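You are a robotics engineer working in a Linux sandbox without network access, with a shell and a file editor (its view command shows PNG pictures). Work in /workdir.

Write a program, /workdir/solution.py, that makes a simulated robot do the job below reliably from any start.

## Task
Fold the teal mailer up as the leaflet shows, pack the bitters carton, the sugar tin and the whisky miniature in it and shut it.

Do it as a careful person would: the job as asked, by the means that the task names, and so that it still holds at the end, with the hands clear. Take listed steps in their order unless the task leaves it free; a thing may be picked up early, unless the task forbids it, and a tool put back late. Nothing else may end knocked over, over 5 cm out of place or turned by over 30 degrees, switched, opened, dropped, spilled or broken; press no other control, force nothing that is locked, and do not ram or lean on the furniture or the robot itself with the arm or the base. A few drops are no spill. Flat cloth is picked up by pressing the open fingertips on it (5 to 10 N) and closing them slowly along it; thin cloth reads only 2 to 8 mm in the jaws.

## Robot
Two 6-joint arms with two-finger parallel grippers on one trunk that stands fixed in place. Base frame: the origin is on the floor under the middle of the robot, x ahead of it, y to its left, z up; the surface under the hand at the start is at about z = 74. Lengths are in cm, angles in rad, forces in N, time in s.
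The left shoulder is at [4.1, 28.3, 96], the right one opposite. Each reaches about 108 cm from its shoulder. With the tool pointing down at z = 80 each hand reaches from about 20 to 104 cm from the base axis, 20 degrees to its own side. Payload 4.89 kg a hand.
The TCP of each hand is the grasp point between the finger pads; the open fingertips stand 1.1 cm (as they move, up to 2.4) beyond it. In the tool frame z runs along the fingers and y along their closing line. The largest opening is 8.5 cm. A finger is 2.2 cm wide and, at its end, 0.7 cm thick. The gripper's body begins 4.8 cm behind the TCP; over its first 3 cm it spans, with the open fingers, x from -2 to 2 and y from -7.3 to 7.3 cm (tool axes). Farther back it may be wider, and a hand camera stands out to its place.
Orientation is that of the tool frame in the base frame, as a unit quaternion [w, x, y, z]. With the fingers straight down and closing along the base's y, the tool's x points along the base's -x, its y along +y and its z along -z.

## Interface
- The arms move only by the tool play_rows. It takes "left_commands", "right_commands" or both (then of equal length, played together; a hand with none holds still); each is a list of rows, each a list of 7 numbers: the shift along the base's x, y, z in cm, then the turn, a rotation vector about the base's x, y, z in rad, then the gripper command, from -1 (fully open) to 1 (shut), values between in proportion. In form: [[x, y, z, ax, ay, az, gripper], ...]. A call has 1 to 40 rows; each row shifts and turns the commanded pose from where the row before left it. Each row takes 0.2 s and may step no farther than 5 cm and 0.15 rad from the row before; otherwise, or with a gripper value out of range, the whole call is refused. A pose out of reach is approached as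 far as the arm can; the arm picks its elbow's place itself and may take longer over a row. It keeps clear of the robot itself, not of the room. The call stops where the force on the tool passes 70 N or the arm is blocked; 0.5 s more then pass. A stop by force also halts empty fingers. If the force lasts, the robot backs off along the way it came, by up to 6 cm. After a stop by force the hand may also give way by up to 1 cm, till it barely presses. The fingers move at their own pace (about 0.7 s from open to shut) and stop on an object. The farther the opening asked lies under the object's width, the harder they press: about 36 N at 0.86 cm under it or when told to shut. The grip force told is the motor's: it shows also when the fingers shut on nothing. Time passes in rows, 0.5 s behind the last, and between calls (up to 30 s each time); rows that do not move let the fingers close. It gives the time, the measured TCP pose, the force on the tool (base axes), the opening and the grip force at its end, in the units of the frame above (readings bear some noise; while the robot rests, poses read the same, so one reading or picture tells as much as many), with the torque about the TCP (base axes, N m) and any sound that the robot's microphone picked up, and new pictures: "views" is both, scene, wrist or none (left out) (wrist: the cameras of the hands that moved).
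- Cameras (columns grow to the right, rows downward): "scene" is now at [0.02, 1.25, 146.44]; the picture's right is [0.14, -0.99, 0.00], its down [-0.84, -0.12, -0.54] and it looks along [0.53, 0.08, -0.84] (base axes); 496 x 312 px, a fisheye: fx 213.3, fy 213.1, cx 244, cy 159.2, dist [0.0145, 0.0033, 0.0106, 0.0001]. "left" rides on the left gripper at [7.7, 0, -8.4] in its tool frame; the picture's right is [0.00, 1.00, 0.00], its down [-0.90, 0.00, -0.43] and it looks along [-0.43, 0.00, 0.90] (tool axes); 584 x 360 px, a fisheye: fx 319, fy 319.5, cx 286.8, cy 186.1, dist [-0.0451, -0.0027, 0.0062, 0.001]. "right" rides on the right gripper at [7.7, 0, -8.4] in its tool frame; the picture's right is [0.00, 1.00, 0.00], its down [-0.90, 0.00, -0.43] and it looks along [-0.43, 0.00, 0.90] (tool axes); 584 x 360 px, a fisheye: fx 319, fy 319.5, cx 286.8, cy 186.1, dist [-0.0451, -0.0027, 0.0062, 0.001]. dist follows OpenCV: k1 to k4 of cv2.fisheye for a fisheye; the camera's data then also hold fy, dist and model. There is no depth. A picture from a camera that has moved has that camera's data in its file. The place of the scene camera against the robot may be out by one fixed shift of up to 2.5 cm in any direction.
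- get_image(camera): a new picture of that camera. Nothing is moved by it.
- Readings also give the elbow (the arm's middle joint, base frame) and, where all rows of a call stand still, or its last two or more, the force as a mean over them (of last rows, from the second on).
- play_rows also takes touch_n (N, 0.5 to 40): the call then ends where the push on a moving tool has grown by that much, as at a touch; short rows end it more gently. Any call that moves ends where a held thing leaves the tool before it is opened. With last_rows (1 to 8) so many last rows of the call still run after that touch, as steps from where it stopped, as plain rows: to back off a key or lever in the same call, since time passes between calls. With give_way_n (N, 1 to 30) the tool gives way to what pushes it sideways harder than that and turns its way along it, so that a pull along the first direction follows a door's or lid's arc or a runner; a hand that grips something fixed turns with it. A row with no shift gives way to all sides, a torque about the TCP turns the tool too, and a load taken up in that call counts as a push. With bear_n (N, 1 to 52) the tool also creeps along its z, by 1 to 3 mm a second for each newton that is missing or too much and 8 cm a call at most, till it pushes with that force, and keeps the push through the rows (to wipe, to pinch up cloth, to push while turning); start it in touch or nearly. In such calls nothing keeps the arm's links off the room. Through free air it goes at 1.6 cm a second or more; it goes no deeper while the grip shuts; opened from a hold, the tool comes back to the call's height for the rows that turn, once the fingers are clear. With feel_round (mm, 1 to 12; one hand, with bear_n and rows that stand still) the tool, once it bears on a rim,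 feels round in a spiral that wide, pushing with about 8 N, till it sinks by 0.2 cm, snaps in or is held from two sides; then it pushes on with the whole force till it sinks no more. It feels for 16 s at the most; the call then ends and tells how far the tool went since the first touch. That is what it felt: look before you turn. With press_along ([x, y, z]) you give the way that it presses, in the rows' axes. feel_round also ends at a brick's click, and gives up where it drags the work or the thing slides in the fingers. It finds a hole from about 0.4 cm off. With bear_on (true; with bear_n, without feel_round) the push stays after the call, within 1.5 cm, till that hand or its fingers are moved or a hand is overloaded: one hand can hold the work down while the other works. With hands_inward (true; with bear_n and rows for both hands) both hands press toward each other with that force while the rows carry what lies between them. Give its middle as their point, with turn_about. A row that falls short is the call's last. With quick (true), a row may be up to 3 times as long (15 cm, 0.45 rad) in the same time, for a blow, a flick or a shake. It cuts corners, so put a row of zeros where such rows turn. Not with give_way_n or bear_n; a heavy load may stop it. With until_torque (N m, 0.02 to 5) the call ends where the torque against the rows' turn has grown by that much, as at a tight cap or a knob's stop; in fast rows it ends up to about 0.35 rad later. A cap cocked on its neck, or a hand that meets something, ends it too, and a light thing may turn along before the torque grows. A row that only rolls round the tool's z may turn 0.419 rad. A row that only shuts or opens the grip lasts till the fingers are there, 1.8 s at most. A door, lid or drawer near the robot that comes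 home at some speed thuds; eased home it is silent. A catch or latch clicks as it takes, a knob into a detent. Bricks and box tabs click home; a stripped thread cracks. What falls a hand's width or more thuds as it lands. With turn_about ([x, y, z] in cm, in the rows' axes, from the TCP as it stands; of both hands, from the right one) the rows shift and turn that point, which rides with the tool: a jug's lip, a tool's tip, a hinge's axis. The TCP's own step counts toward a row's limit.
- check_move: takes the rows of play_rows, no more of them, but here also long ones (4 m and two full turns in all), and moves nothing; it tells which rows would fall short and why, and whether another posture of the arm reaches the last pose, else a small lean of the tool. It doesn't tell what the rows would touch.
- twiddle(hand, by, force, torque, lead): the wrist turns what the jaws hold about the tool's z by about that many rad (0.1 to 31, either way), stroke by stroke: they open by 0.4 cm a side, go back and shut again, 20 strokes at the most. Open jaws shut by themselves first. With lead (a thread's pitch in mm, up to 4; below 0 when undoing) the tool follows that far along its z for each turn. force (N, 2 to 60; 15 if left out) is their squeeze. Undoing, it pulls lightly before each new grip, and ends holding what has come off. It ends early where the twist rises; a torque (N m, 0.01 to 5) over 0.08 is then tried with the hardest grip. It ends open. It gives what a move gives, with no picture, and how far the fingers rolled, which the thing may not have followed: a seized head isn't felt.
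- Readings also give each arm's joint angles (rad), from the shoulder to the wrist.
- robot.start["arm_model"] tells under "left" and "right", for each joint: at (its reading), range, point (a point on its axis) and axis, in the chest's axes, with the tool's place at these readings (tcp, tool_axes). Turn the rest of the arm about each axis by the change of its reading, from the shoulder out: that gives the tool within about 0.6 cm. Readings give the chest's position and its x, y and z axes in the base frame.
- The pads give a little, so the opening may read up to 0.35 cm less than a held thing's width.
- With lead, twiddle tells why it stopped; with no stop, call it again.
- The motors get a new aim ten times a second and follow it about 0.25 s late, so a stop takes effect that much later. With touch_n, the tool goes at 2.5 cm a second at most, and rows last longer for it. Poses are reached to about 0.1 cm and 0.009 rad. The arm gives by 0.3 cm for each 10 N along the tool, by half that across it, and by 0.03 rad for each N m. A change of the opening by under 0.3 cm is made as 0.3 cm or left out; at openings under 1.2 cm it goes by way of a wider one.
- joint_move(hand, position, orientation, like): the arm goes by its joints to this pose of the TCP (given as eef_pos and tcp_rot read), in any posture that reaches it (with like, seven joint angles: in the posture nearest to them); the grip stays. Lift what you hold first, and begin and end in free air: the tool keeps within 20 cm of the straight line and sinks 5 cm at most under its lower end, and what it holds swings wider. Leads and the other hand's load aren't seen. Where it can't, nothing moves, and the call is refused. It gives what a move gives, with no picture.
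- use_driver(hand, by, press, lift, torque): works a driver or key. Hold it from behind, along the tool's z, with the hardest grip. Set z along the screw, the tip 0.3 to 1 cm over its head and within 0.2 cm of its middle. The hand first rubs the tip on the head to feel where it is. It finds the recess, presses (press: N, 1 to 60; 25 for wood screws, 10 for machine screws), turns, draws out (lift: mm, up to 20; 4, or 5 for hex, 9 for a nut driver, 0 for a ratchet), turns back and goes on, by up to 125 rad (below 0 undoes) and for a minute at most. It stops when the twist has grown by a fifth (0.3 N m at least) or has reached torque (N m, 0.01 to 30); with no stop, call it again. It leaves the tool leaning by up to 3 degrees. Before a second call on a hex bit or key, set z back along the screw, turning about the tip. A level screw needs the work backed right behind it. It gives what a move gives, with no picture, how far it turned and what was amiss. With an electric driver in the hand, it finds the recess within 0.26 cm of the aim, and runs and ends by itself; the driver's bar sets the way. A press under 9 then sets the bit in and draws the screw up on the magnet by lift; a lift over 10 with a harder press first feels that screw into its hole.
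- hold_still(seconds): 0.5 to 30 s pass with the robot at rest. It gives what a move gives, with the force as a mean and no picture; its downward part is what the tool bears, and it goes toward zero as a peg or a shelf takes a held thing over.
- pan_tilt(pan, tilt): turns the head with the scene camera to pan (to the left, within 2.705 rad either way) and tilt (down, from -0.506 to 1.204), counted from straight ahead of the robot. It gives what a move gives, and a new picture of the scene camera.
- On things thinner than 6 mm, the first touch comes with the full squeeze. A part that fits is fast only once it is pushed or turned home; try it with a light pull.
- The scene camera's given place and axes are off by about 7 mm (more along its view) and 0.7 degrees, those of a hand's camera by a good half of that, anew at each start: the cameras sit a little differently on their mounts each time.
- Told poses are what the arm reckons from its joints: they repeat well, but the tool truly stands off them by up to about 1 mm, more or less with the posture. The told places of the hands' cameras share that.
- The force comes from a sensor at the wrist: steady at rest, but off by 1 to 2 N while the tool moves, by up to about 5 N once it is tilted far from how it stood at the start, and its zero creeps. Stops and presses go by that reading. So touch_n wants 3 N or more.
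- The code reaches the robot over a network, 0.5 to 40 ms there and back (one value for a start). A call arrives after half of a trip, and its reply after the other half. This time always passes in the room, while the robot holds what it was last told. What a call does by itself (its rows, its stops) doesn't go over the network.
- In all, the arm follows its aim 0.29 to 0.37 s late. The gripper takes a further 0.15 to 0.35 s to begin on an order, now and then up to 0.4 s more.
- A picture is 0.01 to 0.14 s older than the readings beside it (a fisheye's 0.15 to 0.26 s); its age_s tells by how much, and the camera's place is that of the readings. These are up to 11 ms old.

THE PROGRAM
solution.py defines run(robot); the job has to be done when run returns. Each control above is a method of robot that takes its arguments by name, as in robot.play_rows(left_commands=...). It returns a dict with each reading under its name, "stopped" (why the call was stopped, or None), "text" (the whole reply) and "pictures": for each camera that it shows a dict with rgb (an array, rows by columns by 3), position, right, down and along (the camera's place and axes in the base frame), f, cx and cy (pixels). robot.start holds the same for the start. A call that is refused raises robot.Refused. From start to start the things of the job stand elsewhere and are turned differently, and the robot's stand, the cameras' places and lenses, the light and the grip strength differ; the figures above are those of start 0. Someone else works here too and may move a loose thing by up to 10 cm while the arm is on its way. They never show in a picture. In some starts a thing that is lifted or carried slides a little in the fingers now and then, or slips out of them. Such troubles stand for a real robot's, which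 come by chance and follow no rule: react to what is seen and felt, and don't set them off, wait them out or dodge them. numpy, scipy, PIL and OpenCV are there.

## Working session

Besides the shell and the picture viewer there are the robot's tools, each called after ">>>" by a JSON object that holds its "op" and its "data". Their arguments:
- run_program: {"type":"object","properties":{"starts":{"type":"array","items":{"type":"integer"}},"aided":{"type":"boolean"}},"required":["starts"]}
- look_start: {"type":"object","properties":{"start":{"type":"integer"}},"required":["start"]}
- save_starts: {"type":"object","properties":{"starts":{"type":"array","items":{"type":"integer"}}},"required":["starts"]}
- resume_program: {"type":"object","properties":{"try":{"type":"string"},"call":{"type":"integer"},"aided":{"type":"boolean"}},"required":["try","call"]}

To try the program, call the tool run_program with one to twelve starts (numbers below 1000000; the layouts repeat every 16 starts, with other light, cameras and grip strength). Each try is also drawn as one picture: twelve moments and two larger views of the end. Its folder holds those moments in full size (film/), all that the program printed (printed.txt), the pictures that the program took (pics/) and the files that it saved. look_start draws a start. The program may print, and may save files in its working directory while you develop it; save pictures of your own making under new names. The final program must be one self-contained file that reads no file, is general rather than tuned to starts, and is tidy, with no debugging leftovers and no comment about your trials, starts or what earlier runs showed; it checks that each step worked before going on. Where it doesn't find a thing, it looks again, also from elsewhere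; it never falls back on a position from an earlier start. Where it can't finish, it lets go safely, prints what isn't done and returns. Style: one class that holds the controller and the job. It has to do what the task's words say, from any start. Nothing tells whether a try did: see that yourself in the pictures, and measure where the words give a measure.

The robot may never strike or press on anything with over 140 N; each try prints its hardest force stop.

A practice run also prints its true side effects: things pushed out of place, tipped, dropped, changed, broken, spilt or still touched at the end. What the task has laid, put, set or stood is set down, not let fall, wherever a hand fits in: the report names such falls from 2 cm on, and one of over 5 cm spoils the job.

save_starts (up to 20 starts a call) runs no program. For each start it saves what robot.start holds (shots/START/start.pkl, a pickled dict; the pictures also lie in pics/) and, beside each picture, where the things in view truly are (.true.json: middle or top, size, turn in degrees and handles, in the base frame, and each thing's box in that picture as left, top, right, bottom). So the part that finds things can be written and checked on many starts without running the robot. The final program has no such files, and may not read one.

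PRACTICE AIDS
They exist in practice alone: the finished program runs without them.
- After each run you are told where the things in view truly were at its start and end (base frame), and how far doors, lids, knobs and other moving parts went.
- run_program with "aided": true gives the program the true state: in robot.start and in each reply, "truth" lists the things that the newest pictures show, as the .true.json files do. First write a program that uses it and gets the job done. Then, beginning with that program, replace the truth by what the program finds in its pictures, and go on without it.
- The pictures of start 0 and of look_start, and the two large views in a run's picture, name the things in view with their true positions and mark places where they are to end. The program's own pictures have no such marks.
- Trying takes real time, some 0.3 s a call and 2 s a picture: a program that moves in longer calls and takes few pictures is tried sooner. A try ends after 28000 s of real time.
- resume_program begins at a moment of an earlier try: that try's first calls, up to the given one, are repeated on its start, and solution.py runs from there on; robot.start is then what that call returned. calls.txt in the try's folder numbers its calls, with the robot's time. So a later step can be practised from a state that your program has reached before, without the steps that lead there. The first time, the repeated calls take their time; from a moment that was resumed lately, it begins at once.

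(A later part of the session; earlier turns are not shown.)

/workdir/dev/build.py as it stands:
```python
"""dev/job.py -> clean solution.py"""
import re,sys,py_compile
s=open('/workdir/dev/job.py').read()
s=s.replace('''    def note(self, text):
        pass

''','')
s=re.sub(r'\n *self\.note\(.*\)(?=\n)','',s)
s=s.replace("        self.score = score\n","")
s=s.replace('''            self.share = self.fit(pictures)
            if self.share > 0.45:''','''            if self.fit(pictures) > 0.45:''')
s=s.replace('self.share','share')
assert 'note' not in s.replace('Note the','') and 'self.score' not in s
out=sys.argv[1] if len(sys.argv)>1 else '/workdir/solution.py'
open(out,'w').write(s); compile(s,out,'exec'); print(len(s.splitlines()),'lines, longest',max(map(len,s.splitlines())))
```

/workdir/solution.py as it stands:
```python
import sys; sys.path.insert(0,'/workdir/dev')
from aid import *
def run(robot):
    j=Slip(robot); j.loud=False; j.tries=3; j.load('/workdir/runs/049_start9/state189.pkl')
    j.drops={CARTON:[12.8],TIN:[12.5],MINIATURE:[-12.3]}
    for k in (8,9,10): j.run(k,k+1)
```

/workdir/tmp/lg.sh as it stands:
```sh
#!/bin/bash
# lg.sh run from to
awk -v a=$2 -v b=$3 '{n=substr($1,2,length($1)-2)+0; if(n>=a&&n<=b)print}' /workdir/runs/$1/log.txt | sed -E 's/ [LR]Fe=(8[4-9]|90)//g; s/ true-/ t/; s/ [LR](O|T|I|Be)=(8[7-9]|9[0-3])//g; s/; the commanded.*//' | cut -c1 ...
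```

```bash
cd /workdir && sed -n 830,1200p dev/job.py
```

```text
        ahead = thing["ahead"] if held is None else turned(hand[:2] - held[:2], -hand[5])[0]
        self.note(f"held {held} {self.score:.2f} grip {ahead:.2f}")
        x, y = self.mirror * thing["drop"][0], min(thing["drop"][1] + ahead, 1.6)
        corners = [side * 18, ahead - 0.8, 8.3], [x, ahead - 0.3, 8.3], [x, y, 8.2], [x, y, 5.8], [x, y, 3.4], [x, y, CARD + GRASP]
        *way, end = [self.at(corner, (0, -STOOP), 0, self.aim[side][6]) for corner in corners]
        self.taken.add(name)
        self.carry(way, wait=1)
        self.set_down(end)
        return side

    # ------------------------------------------------------------------- folding
    def slide(self, goal):
        """Slide the blank to a place, with both hands pressing on it."""
        for _ in range(14):
            miss = goal - self.box
            if abs(miss[0]) < 0.6 and abs(miss[1]) < 3 and abs(wrap(miss[2])) < 1.5:
                return
            start, (end, quarter) = self.box, stroke(self.box, goal, self.edge)
            points = PRESS_POINTS[quarter % 2]
            points = dict(zip(HAND, points[np.argsort(-turned(points, start[2])[:, 1])]))
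            roll = wrap(start[2] - SQUARE - 90 * quarter)

            def presser(side, share, z):
                place = start + (share + SLIP[quarter % 2] * (share - 0.5)) * (end - start)
                return np.array([*(place[:2] + turned(points[side], place[2])), z, 0, 0, roll + place[2] - start[2], OPEN])

            self.move({side: [presser(side, 0, TABLE + z) for z in (5, 0.7)] for side in HAND})
            self.move({side: [presser(side, 0, TABLE + 0.2)] for side in HAND}, step=0.3, wait=4, bear_n=20, press_along=[0, 0, -1])
            self.move({side: [presser(side, share, self.aim[side][2]) for share in np.linspace(0, 1, 7)[1:]] for side in HAND},
                      step=2, bear_n=20, press_along=[0, 0, -1])
            self.move({side: [self.shifted(side, [0, 0, 8])] for side in HAND})
            self.box = end
            if not self.look():
                break
            self.note("slid")
        raise RuntimeError("the blank does not come to its place")

    def fold_back_wall(self):
        self.slide(self.station(8))
        self.raise_back_wall()
        self.crease_back_wall()
        self.folds.update({("back ear", side): -12 for side in HAND}, back=88)
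        return self.look() and self.folds["back"] > 82

    def fold_front_wall(self):
        self.slide(self.station(2.8))
        self.raise_front_wall()
        self.folds.update({("front ear", side): -7 for side in HAND}, front=85)
        return self.look("front") and self.folds["front"] > 72

    def raise_back_wall(self):
        """Tip the blank over the table's edge to get a finger under the lid, then swing the lid over."""
        def presser(y, z, lean):
            return self.at([2.5, y, z], (0, -lean), 0, OPEN, (1.1, 0))

        def fork(point, angle=0):
            opening = np.interp(angle, [20, 80], [OPEN, 3])
            bearing = np.interp(angle, [20, 70], [20, 0])
            lean = -62 * np.array([np.cos(np.radians(bearing)), np.sin(np.radians(bearing))])
            return self.at(point, lean, bearing - 0.85 * angle, opening, (0, opening / 2))

        def behind(angle):
            a = np.radians(angle)
            gap = 0.3 + 0.9 * max(0, np.cos(a))
            return fork([-5.6, 5.66 + 20 * np.cos(a) + gap * np.sin(a), 20 * np.sin(a) - gap * np.cos(a)], angle)

        dip = (11 + self.edge - self.box[0]) * np.tan(np.radians(16))
        self.move({RIGHT: [presser(-11, 8, 30), presser(-11, 1, 30)], LEFT: [fork([-14, 25.5, 10]), fork([-14, 25.5, 2.2])]})
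        self.move({RIGHT: [presser(-11, CARD - dip, 30)]}, step=0.3, wait=2)
        self.note("tipped")
        self.move({LEFT: [fork([-5.6, 25.5, 2.2])]}, step=2)
        self.note("under")
        self.move({RIGHT: [presser(-11, 0.8, 30), presser(-9, 2.5, 35), presser(-4, 2.5, 45), presser(-4, 1.2, 45)]}, step=1)
        self.note("resting")
        self.hold_down(RIGHT, 25)
        self.note("held")
        path = [behind(angle) for angle in np.linspace(12, 129, 14)]
        self.move({LEFT: path}, step=3, wait=15)
        self.note("over")
        self.move({LEFT: path[:5:-1]}, step=4)
        self.move({LEFT: [self.shifted(LEFT, [-13, 0, 0])]})
        self.note("back")

    def behind_back_wall(self, side, angle, radius, x=7.0, off=0.0):
        """The pose in which a fingertip, reaching in from one side, backs the back wall at this angle."""
        cos, sin = np.cos(np.radians(angle)), np.sin(np.radians(angle))
        gap = 0.14 + 1.3 * sin + max(2.2 * cos, -0.8 * cos)
        bearing = np.radians(np.interp(angle, [90, 140], [17, 0]))
        lean = np.interp(angle, [120, 143], [60, 38]) * np.array([side * np.cos(bearing), np.sin(bearing)])
        point = [side * x, 5.66 + off + radius * cos + gap * sin, radius * sin - gap * cos]
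        return self.at(point, lean, side * np.degrees(bearing))

    def crease_back_wall(self):
        """Press the back wall down so far that it springs back upright."""
        def weight(z):
            return self.at([18, 0, z], (20, 0), 90, OPEN)

        self.move({RIGHT: [self.shifted(RIGHT, [0, -1, 3]), self.at([12, -6, 8], (15, -25), 30, OPEN), weight(6), weight(1.3)],
                   LEFT: [self.behind_back_wall(LEFT, 58, 5.5, 20, 3.5)]})
        self.hold_down(RIGHT, 30)
        self.move({LEFT: [self.behind_back_wall(LEFT, 58, 5.5, 7, 3.5), self.behind_back_wall(LEFT, 58, 5.5)]}, step=2.5)
        self.note("behind")
        path = [self.behind_back_wall(LEFT, angle, np.interp(angle, [100, 140], [5.5, 4.9])) for angle in np.linspace(63, 143, 9)]
        self.move({LEFT: path}, step=1.2)
        self.note("143")
        self.move({LEFT: [self.aim[LEFT]]}, wait=39, bear_n=20, press_along=list(self.along([0, -0.4, -0.92])))
        self.note("crept")
        self.move({LEFT: path[:1:-1]}, step=1.2)
        self.move({LEFT: [self.behind_back_wall(LEFT, 75, 6, 20)], RIGHT: [self.shifted(RIGHT, [2, 0, 8])]})
        self.note("back")

    def raise_front_wall(self):
        """Catch the overhanging front wall from below and fold it well past upright."""
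        lean = 28

        def pusher(angle, off=0.0):
            a, t = np.radians([angle, lean])
            out = np.array([0, -np.cos(a), np.sin(a)])
            inward = np.array([0, np.sin(t), -np.cos(t)]) if angle < 90 - lean else -out
            point = np.array([-5, -5.66 - off, 0]) + 6.42 * out + 1.5 * inward
            return self.at(point, (0, -lean), 0, 0, (-1.1, 0))

        def presser(z):
            return self.at([3.5, 2.0, z], (0, -8), 0, OPEN)

        self.move({RIGHT: [self.at([13, -1, 10], (0, -8), 0, OPEN), presser(5), presser(1.2)],
                   LEFT: [self.at([-16, -12, 12], (-10, -10)), self.at([-8, -15, 6], (0, -lean)), pusher(-3, 2)]})
        self.hold_down(RIGHT, 25)
        path = [pusher(angle) for angle in np.linspace(-3, 147, 20)]
        self.move({LEFT: path}, step=0.7, wait=2)
        self.note("over")
        self.call("hold_still", seconds=8)
        self.move({LEFT: path[:7:-1]}, step=2)
        self.move({LEFT: [self.shifted(LEFT, [-3, -2, 6]), self.standby(LEFT)], RIGHT: [presser(10), self.at([10, -2, 16], opening=OPEN)]})
        self.note("back")

    def pinch(self, side, z=3.2, opening=0.0, tilt=0.0):
        """The pose in which a hand holds the front wall, with the mailer rocked up on that hand's edge."""
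        x, z = Rot.from_euler("y", tilt, degrees=True).apply([3 - 9.33, 0, z])[[0, 2]]
        return self.at([side * (9.33 + x), -5.66, z], (side * (12 + tilt), 0), 90 * side, opening)

    def take_front_wall(self, side, y=0.0):
        """Hold the mailer by its front wall, and bring it to where it stands firmly on the table."""
        self.move({side: [self.pinch(side, 12, 4.5), self.pinch(side, 8, 4.5)], -side: [self.standby(-side)]})
        self.move({side: [self.pinch(side, opening=opening) for opening in (4.5, 3.5, 2.5, 1.7, 1.2, 0)]}, step=2, wait=5)
        self.note("pinched")
        if not 0.1 < self.opening(side) < 0.7:
            raise RuntimeError("the front wall is not in the fingers")
        goal = self.station(max(7.5, 55 - self.edge)) + [0, y, 0]
        if np.any(np.abs(goal - self.box) > [1.5, 3, 4]):
            self.box = goal
            self.move({side: [self.pinch(side)]}, step=1.5, turn=3)
        self.move({side: [self.pinch(side, 2.9)]})
        self.holder = side

    def leave_front_wall(self, side):
        self.holder = None
        self.move({side: [self.pinch(side)]})
        self.grip(side, 3)
        self.move({side: [self.pinch(side, 14, 3)]})

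    def swing_in(self, side, hinge, facing, leans, radius, start, peak):
        """Poses that lead a fingertip round an upright hinge, so that it folds the flap on it far inward."""
        path = []
        for angle in np.linspace(start, peak, 14):
            a = np.radians(angle)
            out = np.array([side * np.cos(a), facing * np.sin(a), 0])
            behind = np.array([side * np.sin(a), -facing * np.cos(a), 0])
            gap = 0.14 + 0.9 * abs(behind[0]) + 1.1 * abs(behind[1])
            lean = [np.interp(angle, [0, 45, 95, 150], leans[axis]) for axis in (0, 1)]
            path.append(self.at(hinge + radius * out + gap * behind, (side * lean[0], lean[1])))
        return path

    def fold_ears(self, side):
        """Fold both ears of one side so far in that they spring back square."""
        self.take_front_wall(-side)
        for facing, y, forward in ((-1, 6.2, [0, -15, -15, -15]), (1, -5.66, [-5, -5, 0, 0])):
            hinge = np.array([side * 8.98, y, 3.0])
            path = self.swing_in(side, hinge, facing, ([52, 48, 30, 20], forward), 4.1, -32, 154)
            start = path[0].copy()
            start[:3] += self.along([side * 5, 0, 2])
            self.move({side: [self.at([side * 20, 0, 7], (side * 45, 0)), start, path[0]]})
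            self.move({side: path}, step=1.2)
            self.note("ear over")
            self.call("hold_still", seconds=6)
            self.move({side: path[:5:-1]}, step=2)
        self.move({side: [self.shifted(side, [side * 7, 0, 3])]})
        self.leave_front_wall(-side)
        ears = {("front ear", side): 87, ("back ear", side): 85}
        self.folds.update(ears)
        return self.look(*ears) and all(self.folds[ear] > 60 for ear in ears)

    def fold_side_wall(self, side):
        self.take_front_wall(-side)
        if self.folds["outer", side] < 75:
            if self.folds["back"] < 87:
                self.seat_back_wall(side)
            self.raise_side_flap(side)
            self.roll_side_wall(side)
        else:
            self.move({side: [self.at([side * 9, 0, 12], opening=4)]})
        locked = self.lock_side_wall(side)
        self.move({side: [self.standby(side)]})
        self.leave_front_wall(-side)
        self.folds.update({(name, side): 90 for name in ("outer", "top", "inner", "front ear", "back ear")}, front=90, back=89)
        return self.look(("outer", side)) and self.folds["outer", side] > 80 and locked

    def seat_back_wall(self, side):
        """Push the back wall upright from behind: its ears must lie low for the side wall to go over them."""
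        path = [self.behind_back_wall(side, angle, 6.5, x, off) for angle, x, off in ((65, 20, 2), (65, 7, 2), (80, 7, 0), (97, 7, 0))]
        self.move({side: path[:2]})
        self.move({side: path[2:]}, step=0.8, wait=3)
        self.note("seat")
        self.move({side: path[1::-1]})
        self.note("seated")

    def under_side_flap(self, side, angle, opening=0.0):
        """The pose in which the back of a finger bears the side flap's end at this angle."""
        a = np.radians(angle)
        lean = np.clip(80 - angle, 0, 55)
        end = np.array([9.33 + 13.3 * np.cos(a) + 0.14 * np.sin(a), 0.14 + 13.3 * np.sin(a) - 0.14 * np.cos(a)])
        x, z = end + spin(-lean).apply([1.4, -2.0, 0])[:2]
        return self.at([side * x, 0, z], (side * lean, 0), 0, opening, (0, side * opening / 2))

    def raise_side_flap(self, side):
        """Rock the mailer with the holding hand to get a finger under the side flap, then lift that upright."""
        under = self.under_side_flap(side, 22)
        outside = under.copy()
        outside[:3] += self.along([side * 6, 0, 1])
        self.move({side: [self.at([side * 28, 0, 12], (side * 45, 0)), outside], -side: [self.pinch(-side, tilt=tilt) for tilt in (6, 13)]})
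        self.note("rocked")
        self.move({side: [under]}, step=2)
        self.move({-side: [self.pinch(-side, tilt=6), self.pinch(-side), self.pinch(-side, 2.5)]}, step=0.5, turn=3)
        self.note("borne")
        self.move({side: [self.under_side_flap(side, angle) for angle in np.linspace(30, 88, 7)]}, step=2)
        self.note("raised")

    def roll_side_wall(self, side):
        """Roll the side flap over the ears, between the open fingers."""
        def over(angle):
            a = np.radians(angle)
            hinge = np.array([9.33 - 0.67 * np.sin(a / 2), 6.64 + 0.67 * np.cos(a / 2)])
            radius = 5.3 if angle < 90 else np.interp(angle, [100, 150], [4.5, 5.4])
            x, z = hinge + spin(angle).apply([0.14, radius, 0])[:2] + [np.interp(angle, [0, 35, 89, 100], [1.35, 0.8, 0.8, 0]), 0]
            opening = max(np.interp(angle, [95, 115], [6, 0]), 10.2 - x)
            return self.at([side * x, 0, z], (0, 0), 0, opening, (0, side * opening / 2))

        self.move({side: [self.under_side_flap(side, 88, opening) for opening in (1.5, 3, 4.5, 6)]}, wait=2)
        self.move({side: [over(angle) for angle in (*range(10, 90, 10), 89)]}, step=0.7)
        self.move({side: [over(angle) for angle in range(100, 160, 10)]}, step=0.4)
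        self.note("over")

    def lock_side_wall(self, side):
        """Push the wall's foot out over the slots, stroke it down and press it home; tells whether both tabs clicked."""
        def astride(x, y, z):
            opening = max(1.6, 10.5 - x)
            return self.at([side * x, y, z], (-side * 6, 0), 0, opening, (0, side * opening / 2))

        def top(z):
            return self.at([side * 9, 0, z])

        for y in (0, -2.8, 1.0):
            self.move({side: [astride(6.5, y, self.local(self.aim[side])[2]), astride(6.5, y, 1.7)]}, step=2)
            self.move({side: [astride(x, y, z) for x, z in ((7.3, 1.7), (8.0, 1.9), (8.9, 2.3))]}, step=0.15, wait=2)
            self.note("out")
            self.move({side: [astride(8.9, y, 2.3)] * 4 + [astride(8.9, y, 0.8)]}, step=0.2, wait=2,
                      bear_n=14, press_along=list(self.along([side, 0, 0])))
            self.note("foot")
            self.move({side: [astride(7.5, y, 1.2), astride(7.5, 0, 8.5), top(8.5)]}, step=2)
            self.grip(side, 0)
            self.move({side: [top(z) for z in (7.1, 6.7, 6.3, 5.9, 5.5)]}, step=1, wait=4)
            self.note("pressed")
            self.move({side: [top(9.5)]}, wait=2)
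            if self.clicks[side] >= 2:
                return True
        return False

    # ------------------------------------------------------------------- the lid
    def fold_wing(self, side):
        self.take_front_wall(-side)
        path = self.swing_in(side, np.array([side * 8.2, 5.9, 11.3]), -1, ([52, 48, 30, 20], [0, -15, -20, -25]), 3.8, -16, 160)
        start = path[0].copy()
        start[:3] += self.along([side * 6, 0, 1])
        self.move({side: [self.at([side * 22, 2, 15], (side * 45, 0)), start, path[0]]})
        self.move({side: path}, step=1.2)
        self.note("wing over")
        self.call("hold_still", seconds=6)
        self.move({side: path[:5:-1]}, step=2)
        self.move({side: [self.shifted(side, [side * 7, -2, 3]), self.standby(side)]})
        self.leave_front_wall(-side)
        self.folds["wing", side] = 87
        return self.look(("wing", side)) and self.folds["wing", side] > 70

    def close(self):
        self.hold_wall(LEFT)
        self.crease_tuck_flap()
        self.shut_lid()
        self.move({LEFT: [self.shifted(LEFT, [-2, 0, 6])]})
        self.folds.update(lid=90, flap=90)
        return self.look("lid") and self.folds["lid"] > 84

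    def hold_wall(self, side):
        def presser(z):
            return self.at([side * 9.75, 0, z], (side * 25, 0), 90 * side, OPEN)

        self.move({side: [presser(14), presser(7.5)]})
        self.hold_down(side, 25)

    def crease_tuck_flap(self):
        def pinch(angle, opening, depth=1.3):
            a = np.radians(angle)
            hinge = np.interp(angle, [0, 30], [6.0, 6.8])
            return self.at([0, hinge - depth * np.sin(a), 17.55 + depth * np.cos(a)], (0, -angle), 90, opening)

        self.move({RIGHT: [self.at([12, 0, 28], (0, 0), 45, 5), pinch(0, 5, 9), pinch(0, 5)]})
        self.move({RIGHT: [pinch(0, 3), pinch(0, 1.5)]}, step=0.1)
        self.grip(RIGHT, 0)
        self.note("flap pinched")
        self.move({RIGHT: [pinch(angle, 0) for angle in range(10, 80, 10)]}, turn=5, wait=10)
        self.note("flap over")
        self.move({RIGHT: [pinch(angle, 0) for angle in (55, 40)]})
        self.grip(RIGHT, 3)
        self.move({RIGHT: [pinch(40, 3, 8)]})
        self.note("flap free")

    def shut_lid(self):
        """Take lid and tuck flap between the fingertips, swing them down, and let the flap go inside the front wall."""
        def on_lid(lid, along, out=0.14):
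            return np.array([5.8, 6.61]) + spin(lid).apply([out, along, 0])[:2]

        def on_flap(lid, flap, along):
            return on_lid(lid, 10.97, 0) + spin(lid + flap).apply([0.14, along, 0])[:2]

        def over(flap):
            along, lead = (5.3, 0.8) if flap < 90 else (4.5, 0)
            y, z = on_flap(-1, flap, along) + [lead, 0]
            opening = max(np.interp(flap, [95, 115], [6, 0]), 6.25 - y)
            return self.at([0, y, z], (0, 0), 90, opening, (0, opening / 2))

        def swing(lid):
            flap, along, lean = (np.interp(lid, [0, 70], ends) for ends in ([125, 116], [4.5, 2.8], [0, 32]))
            front = on_flap(lid, flap, along)
            opening = (on_lid(lid, 0) - front) @ spin(lid).apply([1, 0, 0])[:2] / np.cos(np.radians(lid - lean))
            return self.at([0, *front], (0, -lean), 90, opening, (0, opening / 2))

        def press(lid, opening):
            return self.at([0, *on_lid(lid, 7.7)], (0, 0), 90, opening, (0, -opening / 2))

        self.move({RIGHT: [self.at([0, 3, 27], (0, -10), 90, 6), self.at([0, 7.5, 25], (0, 0), 90, 6), over(25)]})
        self.move({RIGHT: [over(flap) for flap in (35, 45, 55, 65, 75, 82, 89)]}, step=0.7)
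        self.note("flap 89")
        self.move({RIGHT: [over(flap) for flap in (100, 110, 118, 125)]}, step=0.4, wait=3)
        self.note("flap 125")
        self.move({RIGHT: [swing(lid) for lid in (10, 20, 30, 40, 50, 56, 62, 66, 70)]}, step=0.6, wait=3)
        self.note("lid 70")
        self.move({RIGHT: [press(71, opening) for opening in (4, 5, 6, 7)]}, turn=5, wait=2)
        self.note("let go")
        self.move({RIGHT: [press(lid, 7) for lid in (78, 85, 92)]}, step=0.3, wait=2)
        self.note("shut")
        self.call("hold_still", seconds=8)
        self.move({RIGHT: [self.shifted(RIGHT, [0, 0, 8])]}, step=1)
        self.note("free")


def run(robot):
    Job(robot).work()
```

>>> {"op": "resume_program", "data": {"try": "049_start9", "call": 189, "aided": true}}

```text
start 9: the program ran to its end; ended at 689 s after 202 calls; force stops 0; side effects: none; picture: runs/054_start9/film.png
truly, at the start (base frame, cm): teal mailer middle [63.2, -0.3, 74.1], turned -110.0 degrees; bitters carton middle [71.6, -30.6, 74.9], turned 12.0 degrees; teal mailer inside top [63.5, -0.5, 74.3], turned -110.0 degrees; sugar tin middle [50.7, -33.4, 74.9], turned 163.0 degrees; whisky miniature middle [52.6, 25.8, 75.0], turned -103.0 degrees; teal mailer left front ear middle [58.9, 13.5, 74.1], turned to -0.0 degrees (shut 90.0, open 0.0); teal mailer front wall middle [54.8, 2.7, 74.1], turned to 0.0 degrees (shut 90.0, open 0.0); teal mailer left outer wall middle [67.5, 11.5, 74.1], turned to -0.0 degrees (shut 90.0, open 0.0); teal mailer left wall top middle [68.8, 14.8, 74.1], turned to 0.0 degrees (shut 90.0, open 0.0); teal mailer left inner wall middle [70.0, 18.1, 74.1], turned to 0.0 degrees (shut 90.0, open 0.0); teal mailer right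 inner wall middle [56.3, -18.8, 74.1], turned to 0.0 degrees (shut 90.0, open 0.0); teal mailer left back ear middle [75.4, 7.4, 74.1], turned to 0.0 degrees (shut 90.0, open 0.0); teal mailer right wall top middle [57.5, -15.5, 74.1], turned to 0.0 degrees (shut 90.0, open 0.0); teal mailer right front ear middle [50.9, -8.1, 74.1], turned to -0.0 degrees (shut 90.0, open 0.0); teal mailer right outer wall middle [58.8, -12.1, 74.1], turned to -0.0 degrees (shut 90.0, open 0.0); teal mailer back wall middle [71.5, -3.4, 74.1], turned to -0.0 degrees (shut 90.0, open 0.0)
truly, at the end (base frame, cm): teal mailer middle [54.9, 1.2, 74.1], turned -90.0 degrees; bitters carton middle [55.4, 7.2, 75.2], turned 1.0 degrees; teal mailer inside top [55.3, 1.2, 74.3], turned -90.0 degrees; sugar tin middle [52.8, -3.7, 75.2], turned -164.0 degrees; whisky miniature middle [54.9, 1.5, 75.3], turned -179.0 degrees; teal mailer left lid wing middle [60.7, 11.8, 86.2], turned to 0.9 degrees (shut 90.0, open 0.0); teal mailer right lid wing middle [60.8, -9.4, 86.2], turned to 0.1 degrees (shut 90.0, open 0.0); teal mailer left wall top middle [54.8, 10.2, 80.6], turned to 93.0 degrees (shut 90.0, open 0.0); teal mailer right wall top middle [54.9, -7.8, 80.6], turned to 92.8 degrees (shut 90.0, open 0.0); teal mailer left outer wall middle [54.8, 10.5, 77.4], turned to 89.6 degrees (shut 90.0, open 0.0); teal mailer left front ear middle [51.7, 10.2, 77.3], turned to 89.5 degrees (shut 90.0, open 0.0); teal mailer right outer wall middle [54.9, -8.2, 77.4], turned to 89.6 degrees (shut 90.0, open 0.0); teal mailer right front ear middle [51.8, -7.8, 77.3], turned to 89.5 degrees (shut 90.0, open 0.0); teal mailer left inner wall middle [54.8, 9.8, 77.4], turned to 86.3 degrees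 (shut 90.0, open 0.0); teal mailer right inner wall middle [54.9, -7.4, 77.4], turned to 86.5 degrees (shut 90.0, open 0.0); teal mailer tuck flap middle [61.0, 1.2, 94.5], turned to 0.3 degrees (shut 90.0, open 0.0)
truly, parts that move: teal mailer left front ear turns from 90 (shut) to 0 (open) degrees: -0 at the start, -0 to 89.5 on the way, 89.5 at the end; teal mailer front wall turns from 90 (shut) to 0 (open) degrees: 0 at the start, 0 to 90.1 on the way, 89.9 at the end; teal mailer left outer wall turns from 90 (shut) to 0 (open) degrees: -0 at the start, -0 to 89.6 on the way, 89.6 at the end; teal mailer left wall top turns from 90 (shut) to 0 (open) degrees: 0 at the start, 0 to 93.1 on the way, 93 at the end; teal mailer left inner wall turns from 90 (shut) to 0 (open) degrees: 0 at the start, 0 to 86.3 on the way, 86.3 at the end; teal mailer right inner wall turns from 90 (shut) to 0 (open) degrees: 0 at the start, 0 to 86.5 on the way, 86.5 at the end; teal mailer left back ear turns from 90 (shut) to 0 (open) degrees: 0 at the start, 0 to 89.5 on the way, 89.5 at the end; teal mailer right wall top turns from 90 (shut) to 0 (open) degrees: 0 at the start, 0 to 92.9 on the way, 92.8 at the end
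[13] lies [11.21 -0.46 0.9 ] yaw -1.0 tilt 0
Letting go: dropped
[21] == pack('bitters carton',) False t=429 real 46
[65] END true-[0.3 0.1 1.6] LO=90 LT=93 LI=86 RO=90 RT=93 RI=86 RBe=90 bit@[-5.9 0.6 1.2]/2 whi@[-25.2 -2.4 1. ] bit@[-5.9 0.6 1.2] sug@[45.3 -4. 0.9]
[78] lies [19.16 -0.64 0.9 ] yaw -163.0 tilt 180
Letting go: dropped
[86] == pack('sugar tin',) False t=526 real 43
Letting go: stopped in row 2 (right hand): the held thing left the tool; the commanded pose is now the measured one
[110] == pack('sugar tin',) False t=558 real 47
[143] END true-[-0.1 0.1 0.3] LO=90 LT=93 LI=86 RO=90 RT=93 RI=86 RBe=90 bit@[-5.9 0.4 1.2]/0 sug@[ 4.8 -2.2 1.2]/16t180 whi@[-25.2 -2.2 1. ] bit@[-5.9 0.4 1.2] sug@[ 4.8 -2.2 1.2]
[156] lies [-12.24 -0.45 1. ] yaw 180.0 tilt 0
Letting go: dropped
[164] == pack('whisky miniature',) False t=631 real 38
[202] END true-[-0.1 0.1 -0.7] LO=90 LT=93 LI=86 RO=90 RT=93 RI=86 LFe=90 RFe=90 whi@[-0.4 -0.1 1.3]/0 bit@[-6.1 0.5 1.2]/0 sug@[ 4.8 -2.2 1.2]/15t180 whi@[-0.4 -0.1 1.3] bit@[-6.1 0.5 1.2] sug@[ 4.8 -2.2 1.2]
```

```bash
cd /workdir && tmp/lg.sh 054_start9 78 143 | cut -c1-220; cat runs/054_start9/printed.txt | tail -5; sed -n '275,305p' runs/054_start9/calls.txt | cut -c1-200
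```

```text
[78] dropped: r[ 7.43 -0.64 8.32]F[ 1. 1. -1.]w7.0 t[-0.1 0.1 0.6] F=90 B=89 LI=86 RI=86 bit@[-5.9 0.3 1.2]/1
[78] lies [19.16 -0.64 0.9 ] yaw -163.0 tilt 180
[86] seen True 0.79 [ 55.35 11.86 -89.07] | t[0.1 0.1 0.1] F=90 B=89 LI=86 RI=86 bit@[-5.9 0.5 1.2]/0
[86] == pack('sugar tin',) False t=526 real 43
[96] hover sugar tin [55.03 -7.35 0. ] 1.01: r[19.39 1.74 10. ]F[ 1. 1. -1.]w7.8 t[0.1 0.1 0.1] F=90 B=89 LI=86 RI=86 bit@[-5.9 0.5 1.2]/0
[98] low [54.95 -7.35 0. ] 1.04: r[19.11 -0.72 3.22]F[ 0. 1. -0.]w7.8 t[0.1 0.1 0.1] F=90 B=89 LI=86 RI=86 bit@[-5.9 0.5 1.2]/0
[110] seen True 0.79 [ 55.37 11.87 -89.02] | t[0. 0.1 0. ] F=90 B=89 LI=86 RI=86 bit@[-5.9 0.5 1.2]/0
[110] == pack('sugar tin',) False t=558 real 47
[120] hover sugar tin [55.03 -7.03 0. ] 1.01: r[19.09 1.82 9.87]F[ 1. 1. -1.]w7.7 t[0. 0.1 0. ] F=90 B=89 LI=86 RI=86 bit@[-5.9 0.5 1.2]/0
[122] low [54.95 -7.03 0. ] 1.04: r[18.87 -0.64 3.14]F[ 1. 1. -0.]w7.7 t[0. 0.1 0. ] F=90 B=89 LI=86 RI=86 bit@[-5.9 0.5 1.2]/0
[130] seen True 0.78 [ 55.52 11.91 -89.26] | t[-0.1 0.1 0.3] F=90 B=89 LI=86 RI=86 bit@[-5.9 0.4 1.2]/0
[130] held [ 53.91 -12.06 0. ] 0.84 grip 0.00: r[24.03 -1.92 3.2 ]F[ 1. 1. -2.]w5.2
[132] down: r[ 1.88 -2.05 0.83]F[ 0. 0. -1.]w5.2 t[-0.1 0.1 0.3] F=90 B=89 LI=86 RI=86 bit@[-5.9 0.4 1.2]/0 sug@[ 1.8 -2.2 1.4]/18t180
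[136] inside [ 1.72 -2.27] 0.88: r[ 0.06 0.81 12.9 ]F[ 0. -0. -1.]w8.5 t[-0.1 0.1 0.3] F=90 B=89 LI=86 RI=86 bit@[-5.9 0.4 1.2]/0 sug@[ 1.8 -2.2 1.2]/18t180
[142] inside [ 4.64 -2.14] 0.81: r[ 0.04 0.91 12.88]F[ 0. 0. -1.]w8.5 t[-0.1 0.1 0.3] F=90 B=89 LI=86 RI=86 bit@[-5.9 0.4 1.2]/0 sug@[ 4.8 -2.2 1.2]/16t180
[143] == pack('sugar tin',) True t=606 real 75
[143] END t[-0.1 0.1 0.3] LI=86 RI=86 bit@[-5.9 0.4 1.2]/0 sug@[ 4.8 -2.2 1.2]/16t180 whi@[-25.2 -2.2 1. ] bit@[-5.9 0.4 1.2] sug@[ 4.8 -2.2 1.2]
[143] END true-[-0.1 0.1 0.3] LO=90 LT=93 LI=86 RO=90 RT=93 RI=86 RBe=90 bit@[-5.9 0.4 1.2]/0 sug@[ 4.8 -2.2 1.2]/16t180 whi@[-25.2 -2.2 1. ] bit@[-5.9 0.4 1.2] sug@[ 4.8 -2.2 1.2]
[156] lies [-12.24 -0.45 1. ] yaw 180.0 tilt 0
Letting go: dropped
[164] == pack('whisky miniature',) False t=631 real 38
[202] END true-[-0.1 0.1 -0.7] LO=90 LT=93 LI=86 RO=90 RT=93 RI=86 LFe=90 RFe=90 whi@[-0.4 -0.1 1.3]/0 bit@[-6.1 0.5 1.2]/0 sug@[ 4.8 -2.2 1.2]/15t180 whi@[-0.4 -0.1 1.3] bit@[-6.1 0.5 1.2] sug@[ 4.8 -2.2 1.2]
275 525.9 s get_image
276 529.4 s play_rows
277 532.1 s play_rows
278 532.1 s get_image
279 534.3 s play_rows
280 536.6 s play_rows
281 536.7 s get_image
282 536.7 s get_image
283 536.7 s get_image
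284 539.7 s play_rows
285 539.7 s get_image
286 541.4 s play_rows
287 541.5 s get_image
288 543.2 s play_rows
289 544.9 s play_rows
290 546.2 s play_rows
291 547.4 s play_rows
292 548.3 s play_rows
293 550.0 s play_rows
294 551.3 s play_rows
295 554.2 s play_rows
296 558.3 s play_rows
297 558.3 s get_image
298 558.3 s get_image
299 558.4 s get_image
300 561.9 s play_rows
301 564.6 s play_rows
302 564.6 s get_image
303 566.8 s play_rows
304 569.1 s play_rows
305 569.1 s get_image
```

View /workdir/runs/054_start9/film.png

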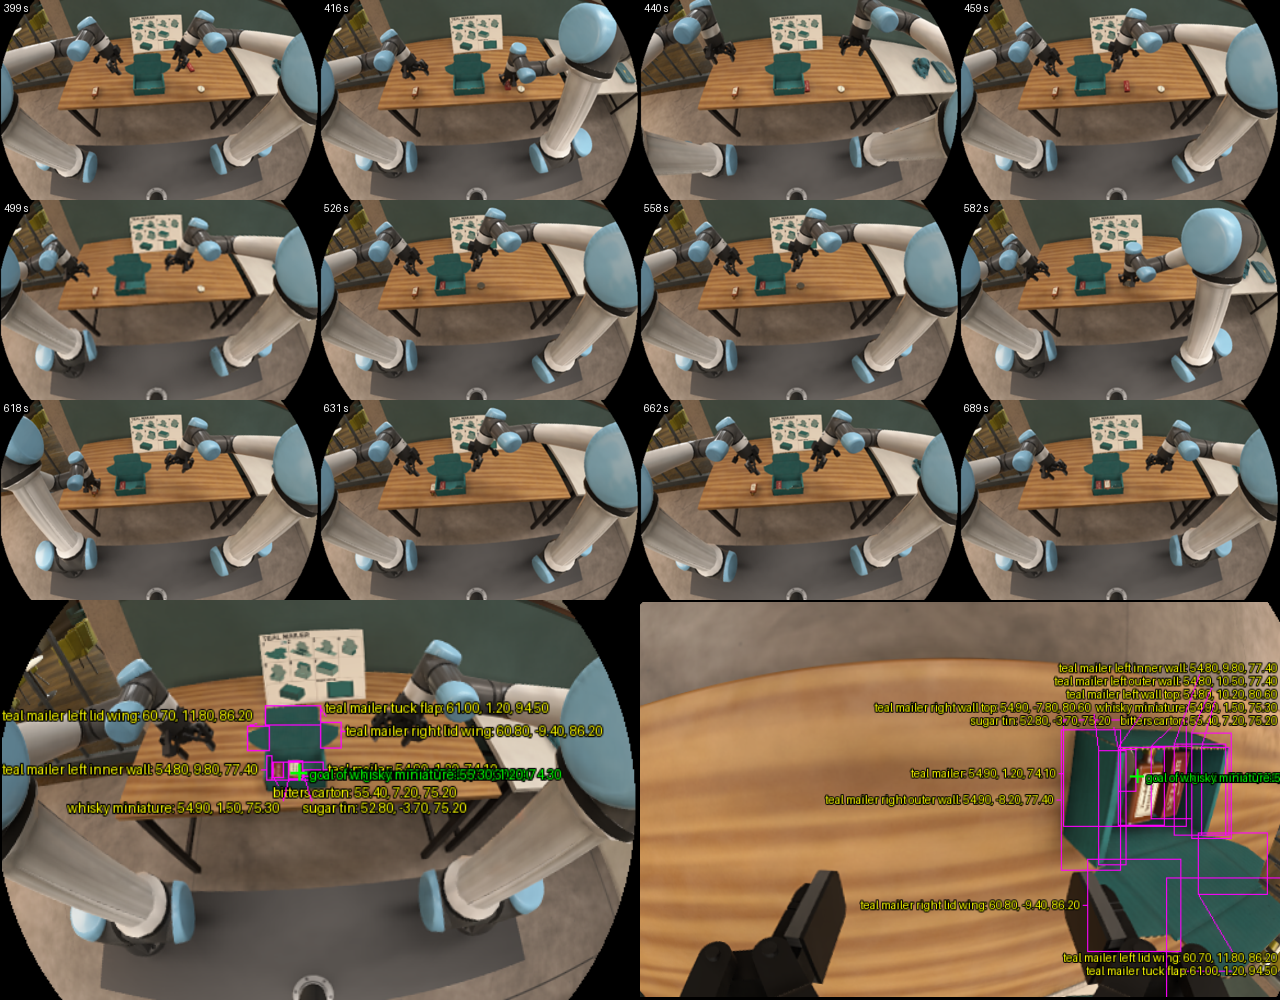

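```bash
cd /workdir && cp dev/job.py dev/job_v5.py && python dev/build.py && cp solution.py dev/solution_055.py && grep -n "note\|score\b" solution.py | head -30; python -m pyflakes solution.py 2>/dev/null
```

```text
1150 lines, longest 149
58:# period: the turn after which a thing looks the same; parts: its colours, from the top one down; match: what they score
240:        score = sum(maps[z][i:i + 61, j:j + 81] for z, (i, j) in zip(heights, cells))
241:        if score.max() > best[0]:
242:            best = (score.max(), np.array([*np.add(np.unravel_index(score.argmax(), score.shape), (35, -40)), yaw], float))
284:        field, covered, score = stamp(sum(thing["parts"].values(), []), yaw, step, 1.0), 0, 1
289:            score = score * cv2.filter2D(shares[colour], -1, kernel, borderType=cv2.BORDER_CONSTANT).clip(0)
290:        scores.append(score ** (1 / len(thing["parts"])) / thing["match"])
619:        """The best match for a thing, away from the others: its score, its place and its look."""
627:        score, place, _ = self.search(name, self.cameras(pictures), (self.edge + 27, 0), (52, 132), 0.4, yaws, barred=barred)
628:        if score > 0.45:
630:        return score > 0.45
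640:        score, place, seen = self.search(name, cameras, place, (15, 15), 0.08, yaws, level)
641:        if score < least:
```

>>> {"op": "run_program", "data": {"starts": [28,29,30,31,32,33,34,35,36,37,38,39]}}

```text
start 28: the program ran to its end; ended at 629 s after 330 calls; force stops 0; side effects: none; picture: runs/055_start28/film.png
truly, at the start (base frame, cm): teal mailer middle [62.6, 1.9, 74.1], turned -10.0 degrees; bitters carton middle [80.4, -14.1, 74.9], turned 38.0 degrees; teal mailer inside top [62.6, 2.3, 74.3], turned -10.0 degrees; sugar tin middle [51.0, -18.5, 74.9], turned -56.0 degrees; whisky miniature middle [53.6, 35.9, 75.0], turned 160.0 degrees; teal mailer tuck flap middle [66.9, 27.6, 74.1], turned to -0.0 degrees (shut 90.0, open 0.0); teal mailer lid middle [65.5, 19.3, 74.1], turned to -0.0 degrees (shut 90.0, open 0.0); teal mailer left lid wing middle [55.0, 21.1, 74.1], turned to 0.0 degrees (shut 90.0, open 0.0); teal mailer right lid wing middle [75.9, 17.6, 74.1], turned to 0.0 degrees (shut 90.0, open 0.0); teal mailer back wall middle [64.0, 10.7, 74.1], turned to -0.0 degrees (shut 90.0, open 0.0); teal mailer front wall middle [61.1, -6.8, 74.1], turned to 0.0 degrees (shut 90.0, open 0.0); teal mailer left back ear middle [52.7, 12.5, 74.1], turned to 0.0 degrees (shut 90.0, open 0.0); teal mailer right back ear middle [75.4, 8.7, 74.1], turned to 0.0 degrees (shut 90.0, open 0.0); teal mailer right front ear middle [72.5, -8.6, 74.1], turned to -0.0 degrees (shut 90.0, open 0.0); teal mailer left front ear middle [49.8, -4.8, 74.1], turned to -0.0 degrees (shut 90.0, open 0.0); teal mailer right outer wall middle [75.0, -0.2, 74.1], turned to -0.0 degrees (shut 90.0, open 0.0)
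truly, at the end (base frame, cm): teal mailer right wall top middle [55.4, -9.0, 80.6], turned to 93.3 degrees (shut 90.0, open 0.0); teal mailer left wall top middle [54.9, 9.1, 80.6], turned to 93.0 degrees (shut 90.0, open 0.0); teal mailer right lid wing middle [55.5, -8.2, 78.1], turned to 89.1 degrees (shut 90.0, open 0.0); teal mailer left lid wing middle [55.0, 8.3, 78.1], turned to 89.1 degrees (shut 90.0, open 0.0); teal mailer right outer wall middle [55.4, -9.3, 77.4], turned to 89.6 degrees (shut 90.0, open 0.0); teal mailer left outer wall middle [54.9, 9.4, 77.4], turned to 89.6 degrees (shut 90.0, open 0.0); teal mailer right inner wall middle [55.4, -8.6, 77.4], turned to 86.1 degrees (shut 90.0, open 0.0); teal mailer left inner wall middle [54.9, 8.7, 77.4], turned to 86.4 degrees (shut 90.0, open 0.0); teal mailer lid middle [55.2, 0.0, 80.5], turned to 90.5 degrees (shut 90.0, open 0.0); teal mailer tuck flap middle [49.8, -0.1, 77.5], turned to 89.1 degrees (shut 90.0, open 0.0); teal mailer front wall middle [49.5, -0.1, 77.4], turned to 89.4 degrees (shut 90.0, open 0.0); teal mailer back wall middle [60.7, 0.2, 77.4], turned to 91.0 degrees (shut 90.0, open 0.0)
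truly, parts that move: teal mailer tuck flap turns from 90 (shut) to 0 (open) degrees: -0 at the start, -0 to 127.5 on the way, 89.1 at the end; teal mailer lid turns from 90 (shut) to 0 (open) degrees: -0 at the start, -2.6 to 90.5 on the way, 90.5 at the end; teal mailer left lid wing turns from 90 (shut) to 0 (open) degrees: 0 at the start, 0 to 152.2 on the way, 89.1 at the end; teal mailer right lid wing turns from 90 (shut) to 0 (open) degrees: 0 at the start, 0 to 152.5 on the way, 89.1 at the end; teal mailer back wall turns from 90 (shut) to 0 (open) degrees: -0 at the start, -0.5 to 149.5 on the way, 91 at the end; teal mailer front wall turns from 90 (shut) to 0 (open) degrees: 0 at the start, -3.4 to 143.2 on the way, 89.4 at the end; teal mailer left back ear turns from 90 (shut) to 0 (open) degrees: 0 at the start, -32.2 to 146.5 on the way, 89.5 at the end; teal mailer right back ear turns from 90 (shut) to 0 (open) degrees: 0 at the start, -33.3 to 147.7 on the way, 89.5 at the end
The mailer is folded, packed and shut.

start 29: the program ran to its end; ended at 608 s after 311 calls; force stops 0; side effects: none; picture: runs/055_start29/film.png
truly, at the start (base frame, cm): teal mailer middle [57.0, -16.6, 74.1], turned -64.0 degrees; bitters carton middle [81.8, -30.1, 74.9], turned 150.0 degrees; teal mailer inside top [57.4, -16.4, 74.3], turned -64.0 degrees; sugar tin middle [57.6, -45.4, 74.9], turned 173.0 degrees; whisky miniature middle [72.7, 19.4, 75.0], turned 134.0 degrees; teal mailer left back ear middle [59.8, -2.4, 74.1], turned to 0.0 degrees (shut 90.0, open 0.0); teal mailer left wall top middle [49.9, -2.1, 74.1], turned to 0.0 degrees (shut 90.0, open 0.0); teal mailer left inner wall middle [48.3, 1.0, 74.1],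 turned to 0.0 degrees (shut 90.0, open 0.0); teal mailer left outer wall middle [51.4, -5.3, 74.1], turned to -0.0 degrees (shut 90.0, open 0.0); teal mailer right front ear middle [54.3, -30.8, 74.1], turned to -0.0 degrees (shut 90.0, open 0.0); teal mailer left lid wing middle [68.2, 0.7, 74.1], turned to 0.0 degrees (shut 90.0, open 0.0); teal mailer left front ear middle [44.1, -10.2, 74.1], turned to -0.0 degrees (shut 90.0, open 0.0); teal mailer back wall middle [65.0, -12.7, 74.1], turned to -0.0 degrees (shut 90.0, open 0.0); teal mailer right wall top middle [64.2, -31.1, 74.1], turned to 0.0 degrees (shut 90.0, open 0.0); teal mailer front wall middle [49.1, -20.6, 74.1], turned to 0.0 degrees (shut 90.0, open 0.0); teal mailer right outer wall middle [62.6, -27.9, 74.1], turned to -0.0 degrees (shut 90.0, open 0.0)
truly, at the end (base frame, cm): teal mailer right wall top middle [55.5, -9.1, 80.6], turned to 92.5 degrees (shut 90.0, open 0.0); teal mailer left wall top middle [55.1, 8.9, 80.6], turned to 91.4 degrees (shut 90.0, open 0.0); teal mailer right lid wing middle [55.5, -8.4, 78.1], turned to 89.1 degrees (shut 90.0, open 0.0); teal mailer left lid wing middle [55.2, 8.1, 78.1], turned to 89.1 degrees (shut 90.0, open 0.0); teal mailer right outer wall middle [55.5, -9.5, 77.4], turned to 89.6 degrees (shut 90.0, open 0.0); teal mailer left outer wall middle [55.1, 9.2, 77.4], turned to 89.6 degrees (shut 90.0, open 0.0); teal mailer right inner wall middle [55.5, -8.8, 77.4], turned to 86.9 degrees (shut 90.0, open 0.0); teal mailer left inner wall middle [55.1, 8.5, 77.4], turned to 88.0 degrees (shut 90.0, open 0.0); teal mailer lid middle [55.3, -0.1, 80.5], turned to 90.6 degrees (shut 90.0, open 0.0); teal mailer front wall middle [49.6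, -0.2, 77.4], turned to 89.3 degrees (shut 90.0, open 0.0); teal mailer back wall middle [60.9, 0.0, 77.4], turned to 91.1 degrees (shut 90.0, open 0.0)
truly, parts that move: teal mailer left back ear turns from 90 (shut) to 0 (open) degrees: 0 at the start, -31.7 to 145.6 on the way, 89.5 at the end; teal mailer left wall top turns from 90 (shut) to 0 (open) degrees: 0 at the start, -0.4 to 99.4 on the way, 91.4 at the end; teal mailer left inner wall turns from 90 (shut) to 0 (open) degrees: 0 at the start, -0.5 to 108.9 on the way, 88 at the end; teal mailer left outer wall turns from 90 (shut) to 0 (open) degrees: -0 at the start, -0.1 to 90.4 on the way, 89.6 at the end; teal mailer right front ear turns from 90 (shut) to 0 (open) degrees: -0 at the start, -20.6 to 153.1 on the way, 89.5 at the end; teal mailer left lid wing turns from 90 (shut) to 0 (open) degrees: 0 at the start, 0 to 152.1 on the way, 89.1 at the end; teal mailer left front ear turns from 90 (shut) to 0 (open) degrees: -0 at the start, -20.6 to 150.7 on the way, 89.5 at the end; teal mailer back wall turns from 90 (shut) to 0 (open) degrees: -0 at the start, -0.5 to 149.4 on the way, 91.1 at the end
The mailer is folded, packed and shut.

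start 30: the program ran to its end; ended at 613 s after 314 calls; force stops 0; side effects: none; picture: runs/055_start30/film.png
truly, at the start (base frame, cm): teal mailer middle [61.2, -1.7, 74.1], turned -114.0 degrees; bitters carton middle [57.6, -31.5, 74.9], turned 154.0 degrees; teal mailer inside top [61.5, -1.9, 74.3], turned -114.0 degrees; sugar tin middle [49.0, -43.7, 74.9], turned 85.0 degrees; whisky miniature middle [49.0, 31.5, 75.0], turned -107.0 degrees; teal mailer left front ear middle [58.0, 12.4, 74.1], turned to -0.0 degrees (shut 90.0, open 0.0); teal mailer right inner wall middle [53.0, -19.6, 74.1], turned to 0.0 degrees (shut 90.0, open 0.0); teal mailer front wall middle [53.1, 2.0, 74.1], turned to 0.0 degrees (shut 90.0, open 0.0); teal mailer left outer wall middle [66.4, 9.8, 74.1], turned to -0.0 degrees (shut 90.0, open 0.0); teal mailer left wall top middle [67.9, 13.0, 74.1], turned to 0.0 degrees (shut 90.0, open 0.0); teal mailer left inner wall middle [69.3, 16.2, 74.1], turned to 0.0 degrees (shut 90.0, open 0.0); teal mailer right wall top middle [54.5, -16.4, 74.1], turned to 0.0 degrees (shut 90.0, open 0.0); teal mailer right outer wall middle [55.9, -13.2, 74.1], turned to -0.0 degrees (shut 90.0, open 0.0); teal mailer right back ear middle [64.4, -15.8, 74.1], turned to 0.0 degrees (shut 90.0, open 0.0); teal mailer left back ear middle [73.9, 5.1, 74.1], turned to 0.0 degrees (shut 90.0, open 0.0); teal mailer right front ear middle [48.4, -8.5, 74.1], turned to -0.0 degrees (shut 90.0, open 0.0)
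truly, at the end (base frame, cm): teal mailer left wall top middle [55.2, 8.9, 80.6], turned to 92.6 degrees (shut 90.0, open 0.0); teal mailer right wall top middle [55.5, -9.1, 80.6], turned to 91.6 degrees (shut 90.0, open 0.0); teal mailer left lid wing middle [55.3, 8.2, 78.2], turned to 89.0 degrees (shut 90.0, open 0.0); teal mailer right lid wing middle [55.5, -8.3, 78.2], turned to 89.0 degrees (shut 90.0, open 0.0); teal mailer left outer wall middle [55.2, 9.3, 77.4], turned to 89.6 degrees (shut 90.0, open 0.0); teal mailer right outer wall middle [55.5, -9.4, 77.4], turned to 89.6 degrees (shut 90.0, open 0.0); teal mailer left inner wall middle [55.2, 8.6, 77.4], turned to 86.8 degrees (shut 90.0, open 0.0); teal mailer right inner wall middle [55.5, -8.7, 77.4], turned to 87.7 degrees (shut 90.0, open 0.0); teal mailer lid middle [55.4, -0.1, 80.6], turned to 89.6 degrees (shut 90.0, open 0.0); teal mailer tuck flap middle [50.0, -0.2, 77.6], turned to 90.0 degrees (shut 90.0, open 0.0); teal mailer front wall middle [49.7, -0.2, 77.4], turned to 89.3 degrees (shut 90.0, open 0.0); teal mailer back wall middle [60.9, 0.0, 77.4], turned to 91.0 degrees (shut 90.0, open 0.0)
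truly, parts that move: teal mailer left front ear turns from 90 (shut) to 0 (open) degrees: -0 at the start, -20.6 to 151 on the way, 89.5 at the end; teal mailer right inner wall turns from 90 (shut) to 0 (open) degrees: 0 at the start, 0 to 109.8 on the way, 87.7 at the end; teal mailer front wall turns from 90 (shut) to 0 (open) degrees: 0 at the start, -3.4 to 143.9 on the way, 89.3 at the end; teal mailer left outer wall turns from 90 (shut) to 0 (open) degrees: -0 at the start, -0 to 90.4 on the way, 89.6 at the end; teal mailer left wall top turns from 90 (shut) to 0 (open) degrees: 0 at the start, -0.3 to 98.9 on the way, 92.6 at the end; teal mailer left inner wall turns from 90 (shut) to 0 (open) degrees: 0 at the start, 0 to 107.7 on the way, 86.8 at the end; teal mailer right wall top turns from 90 (shut) to 0 (open) degrees: 0 at the start, -0.8 to 95.1 on the way, 91.6 at the end; teal mailer right outer wall turns from 90 (shut) to 0 (open) degrees: -0 at the start, -0 to 90.4 on the way, 89.6 at the end
The mailer is folded, packed and shut.

start 31: the program ran to its end; ended at 593 s after 299 calls; force stops 0; side effects: none; picture: runs/055_start31/film.png
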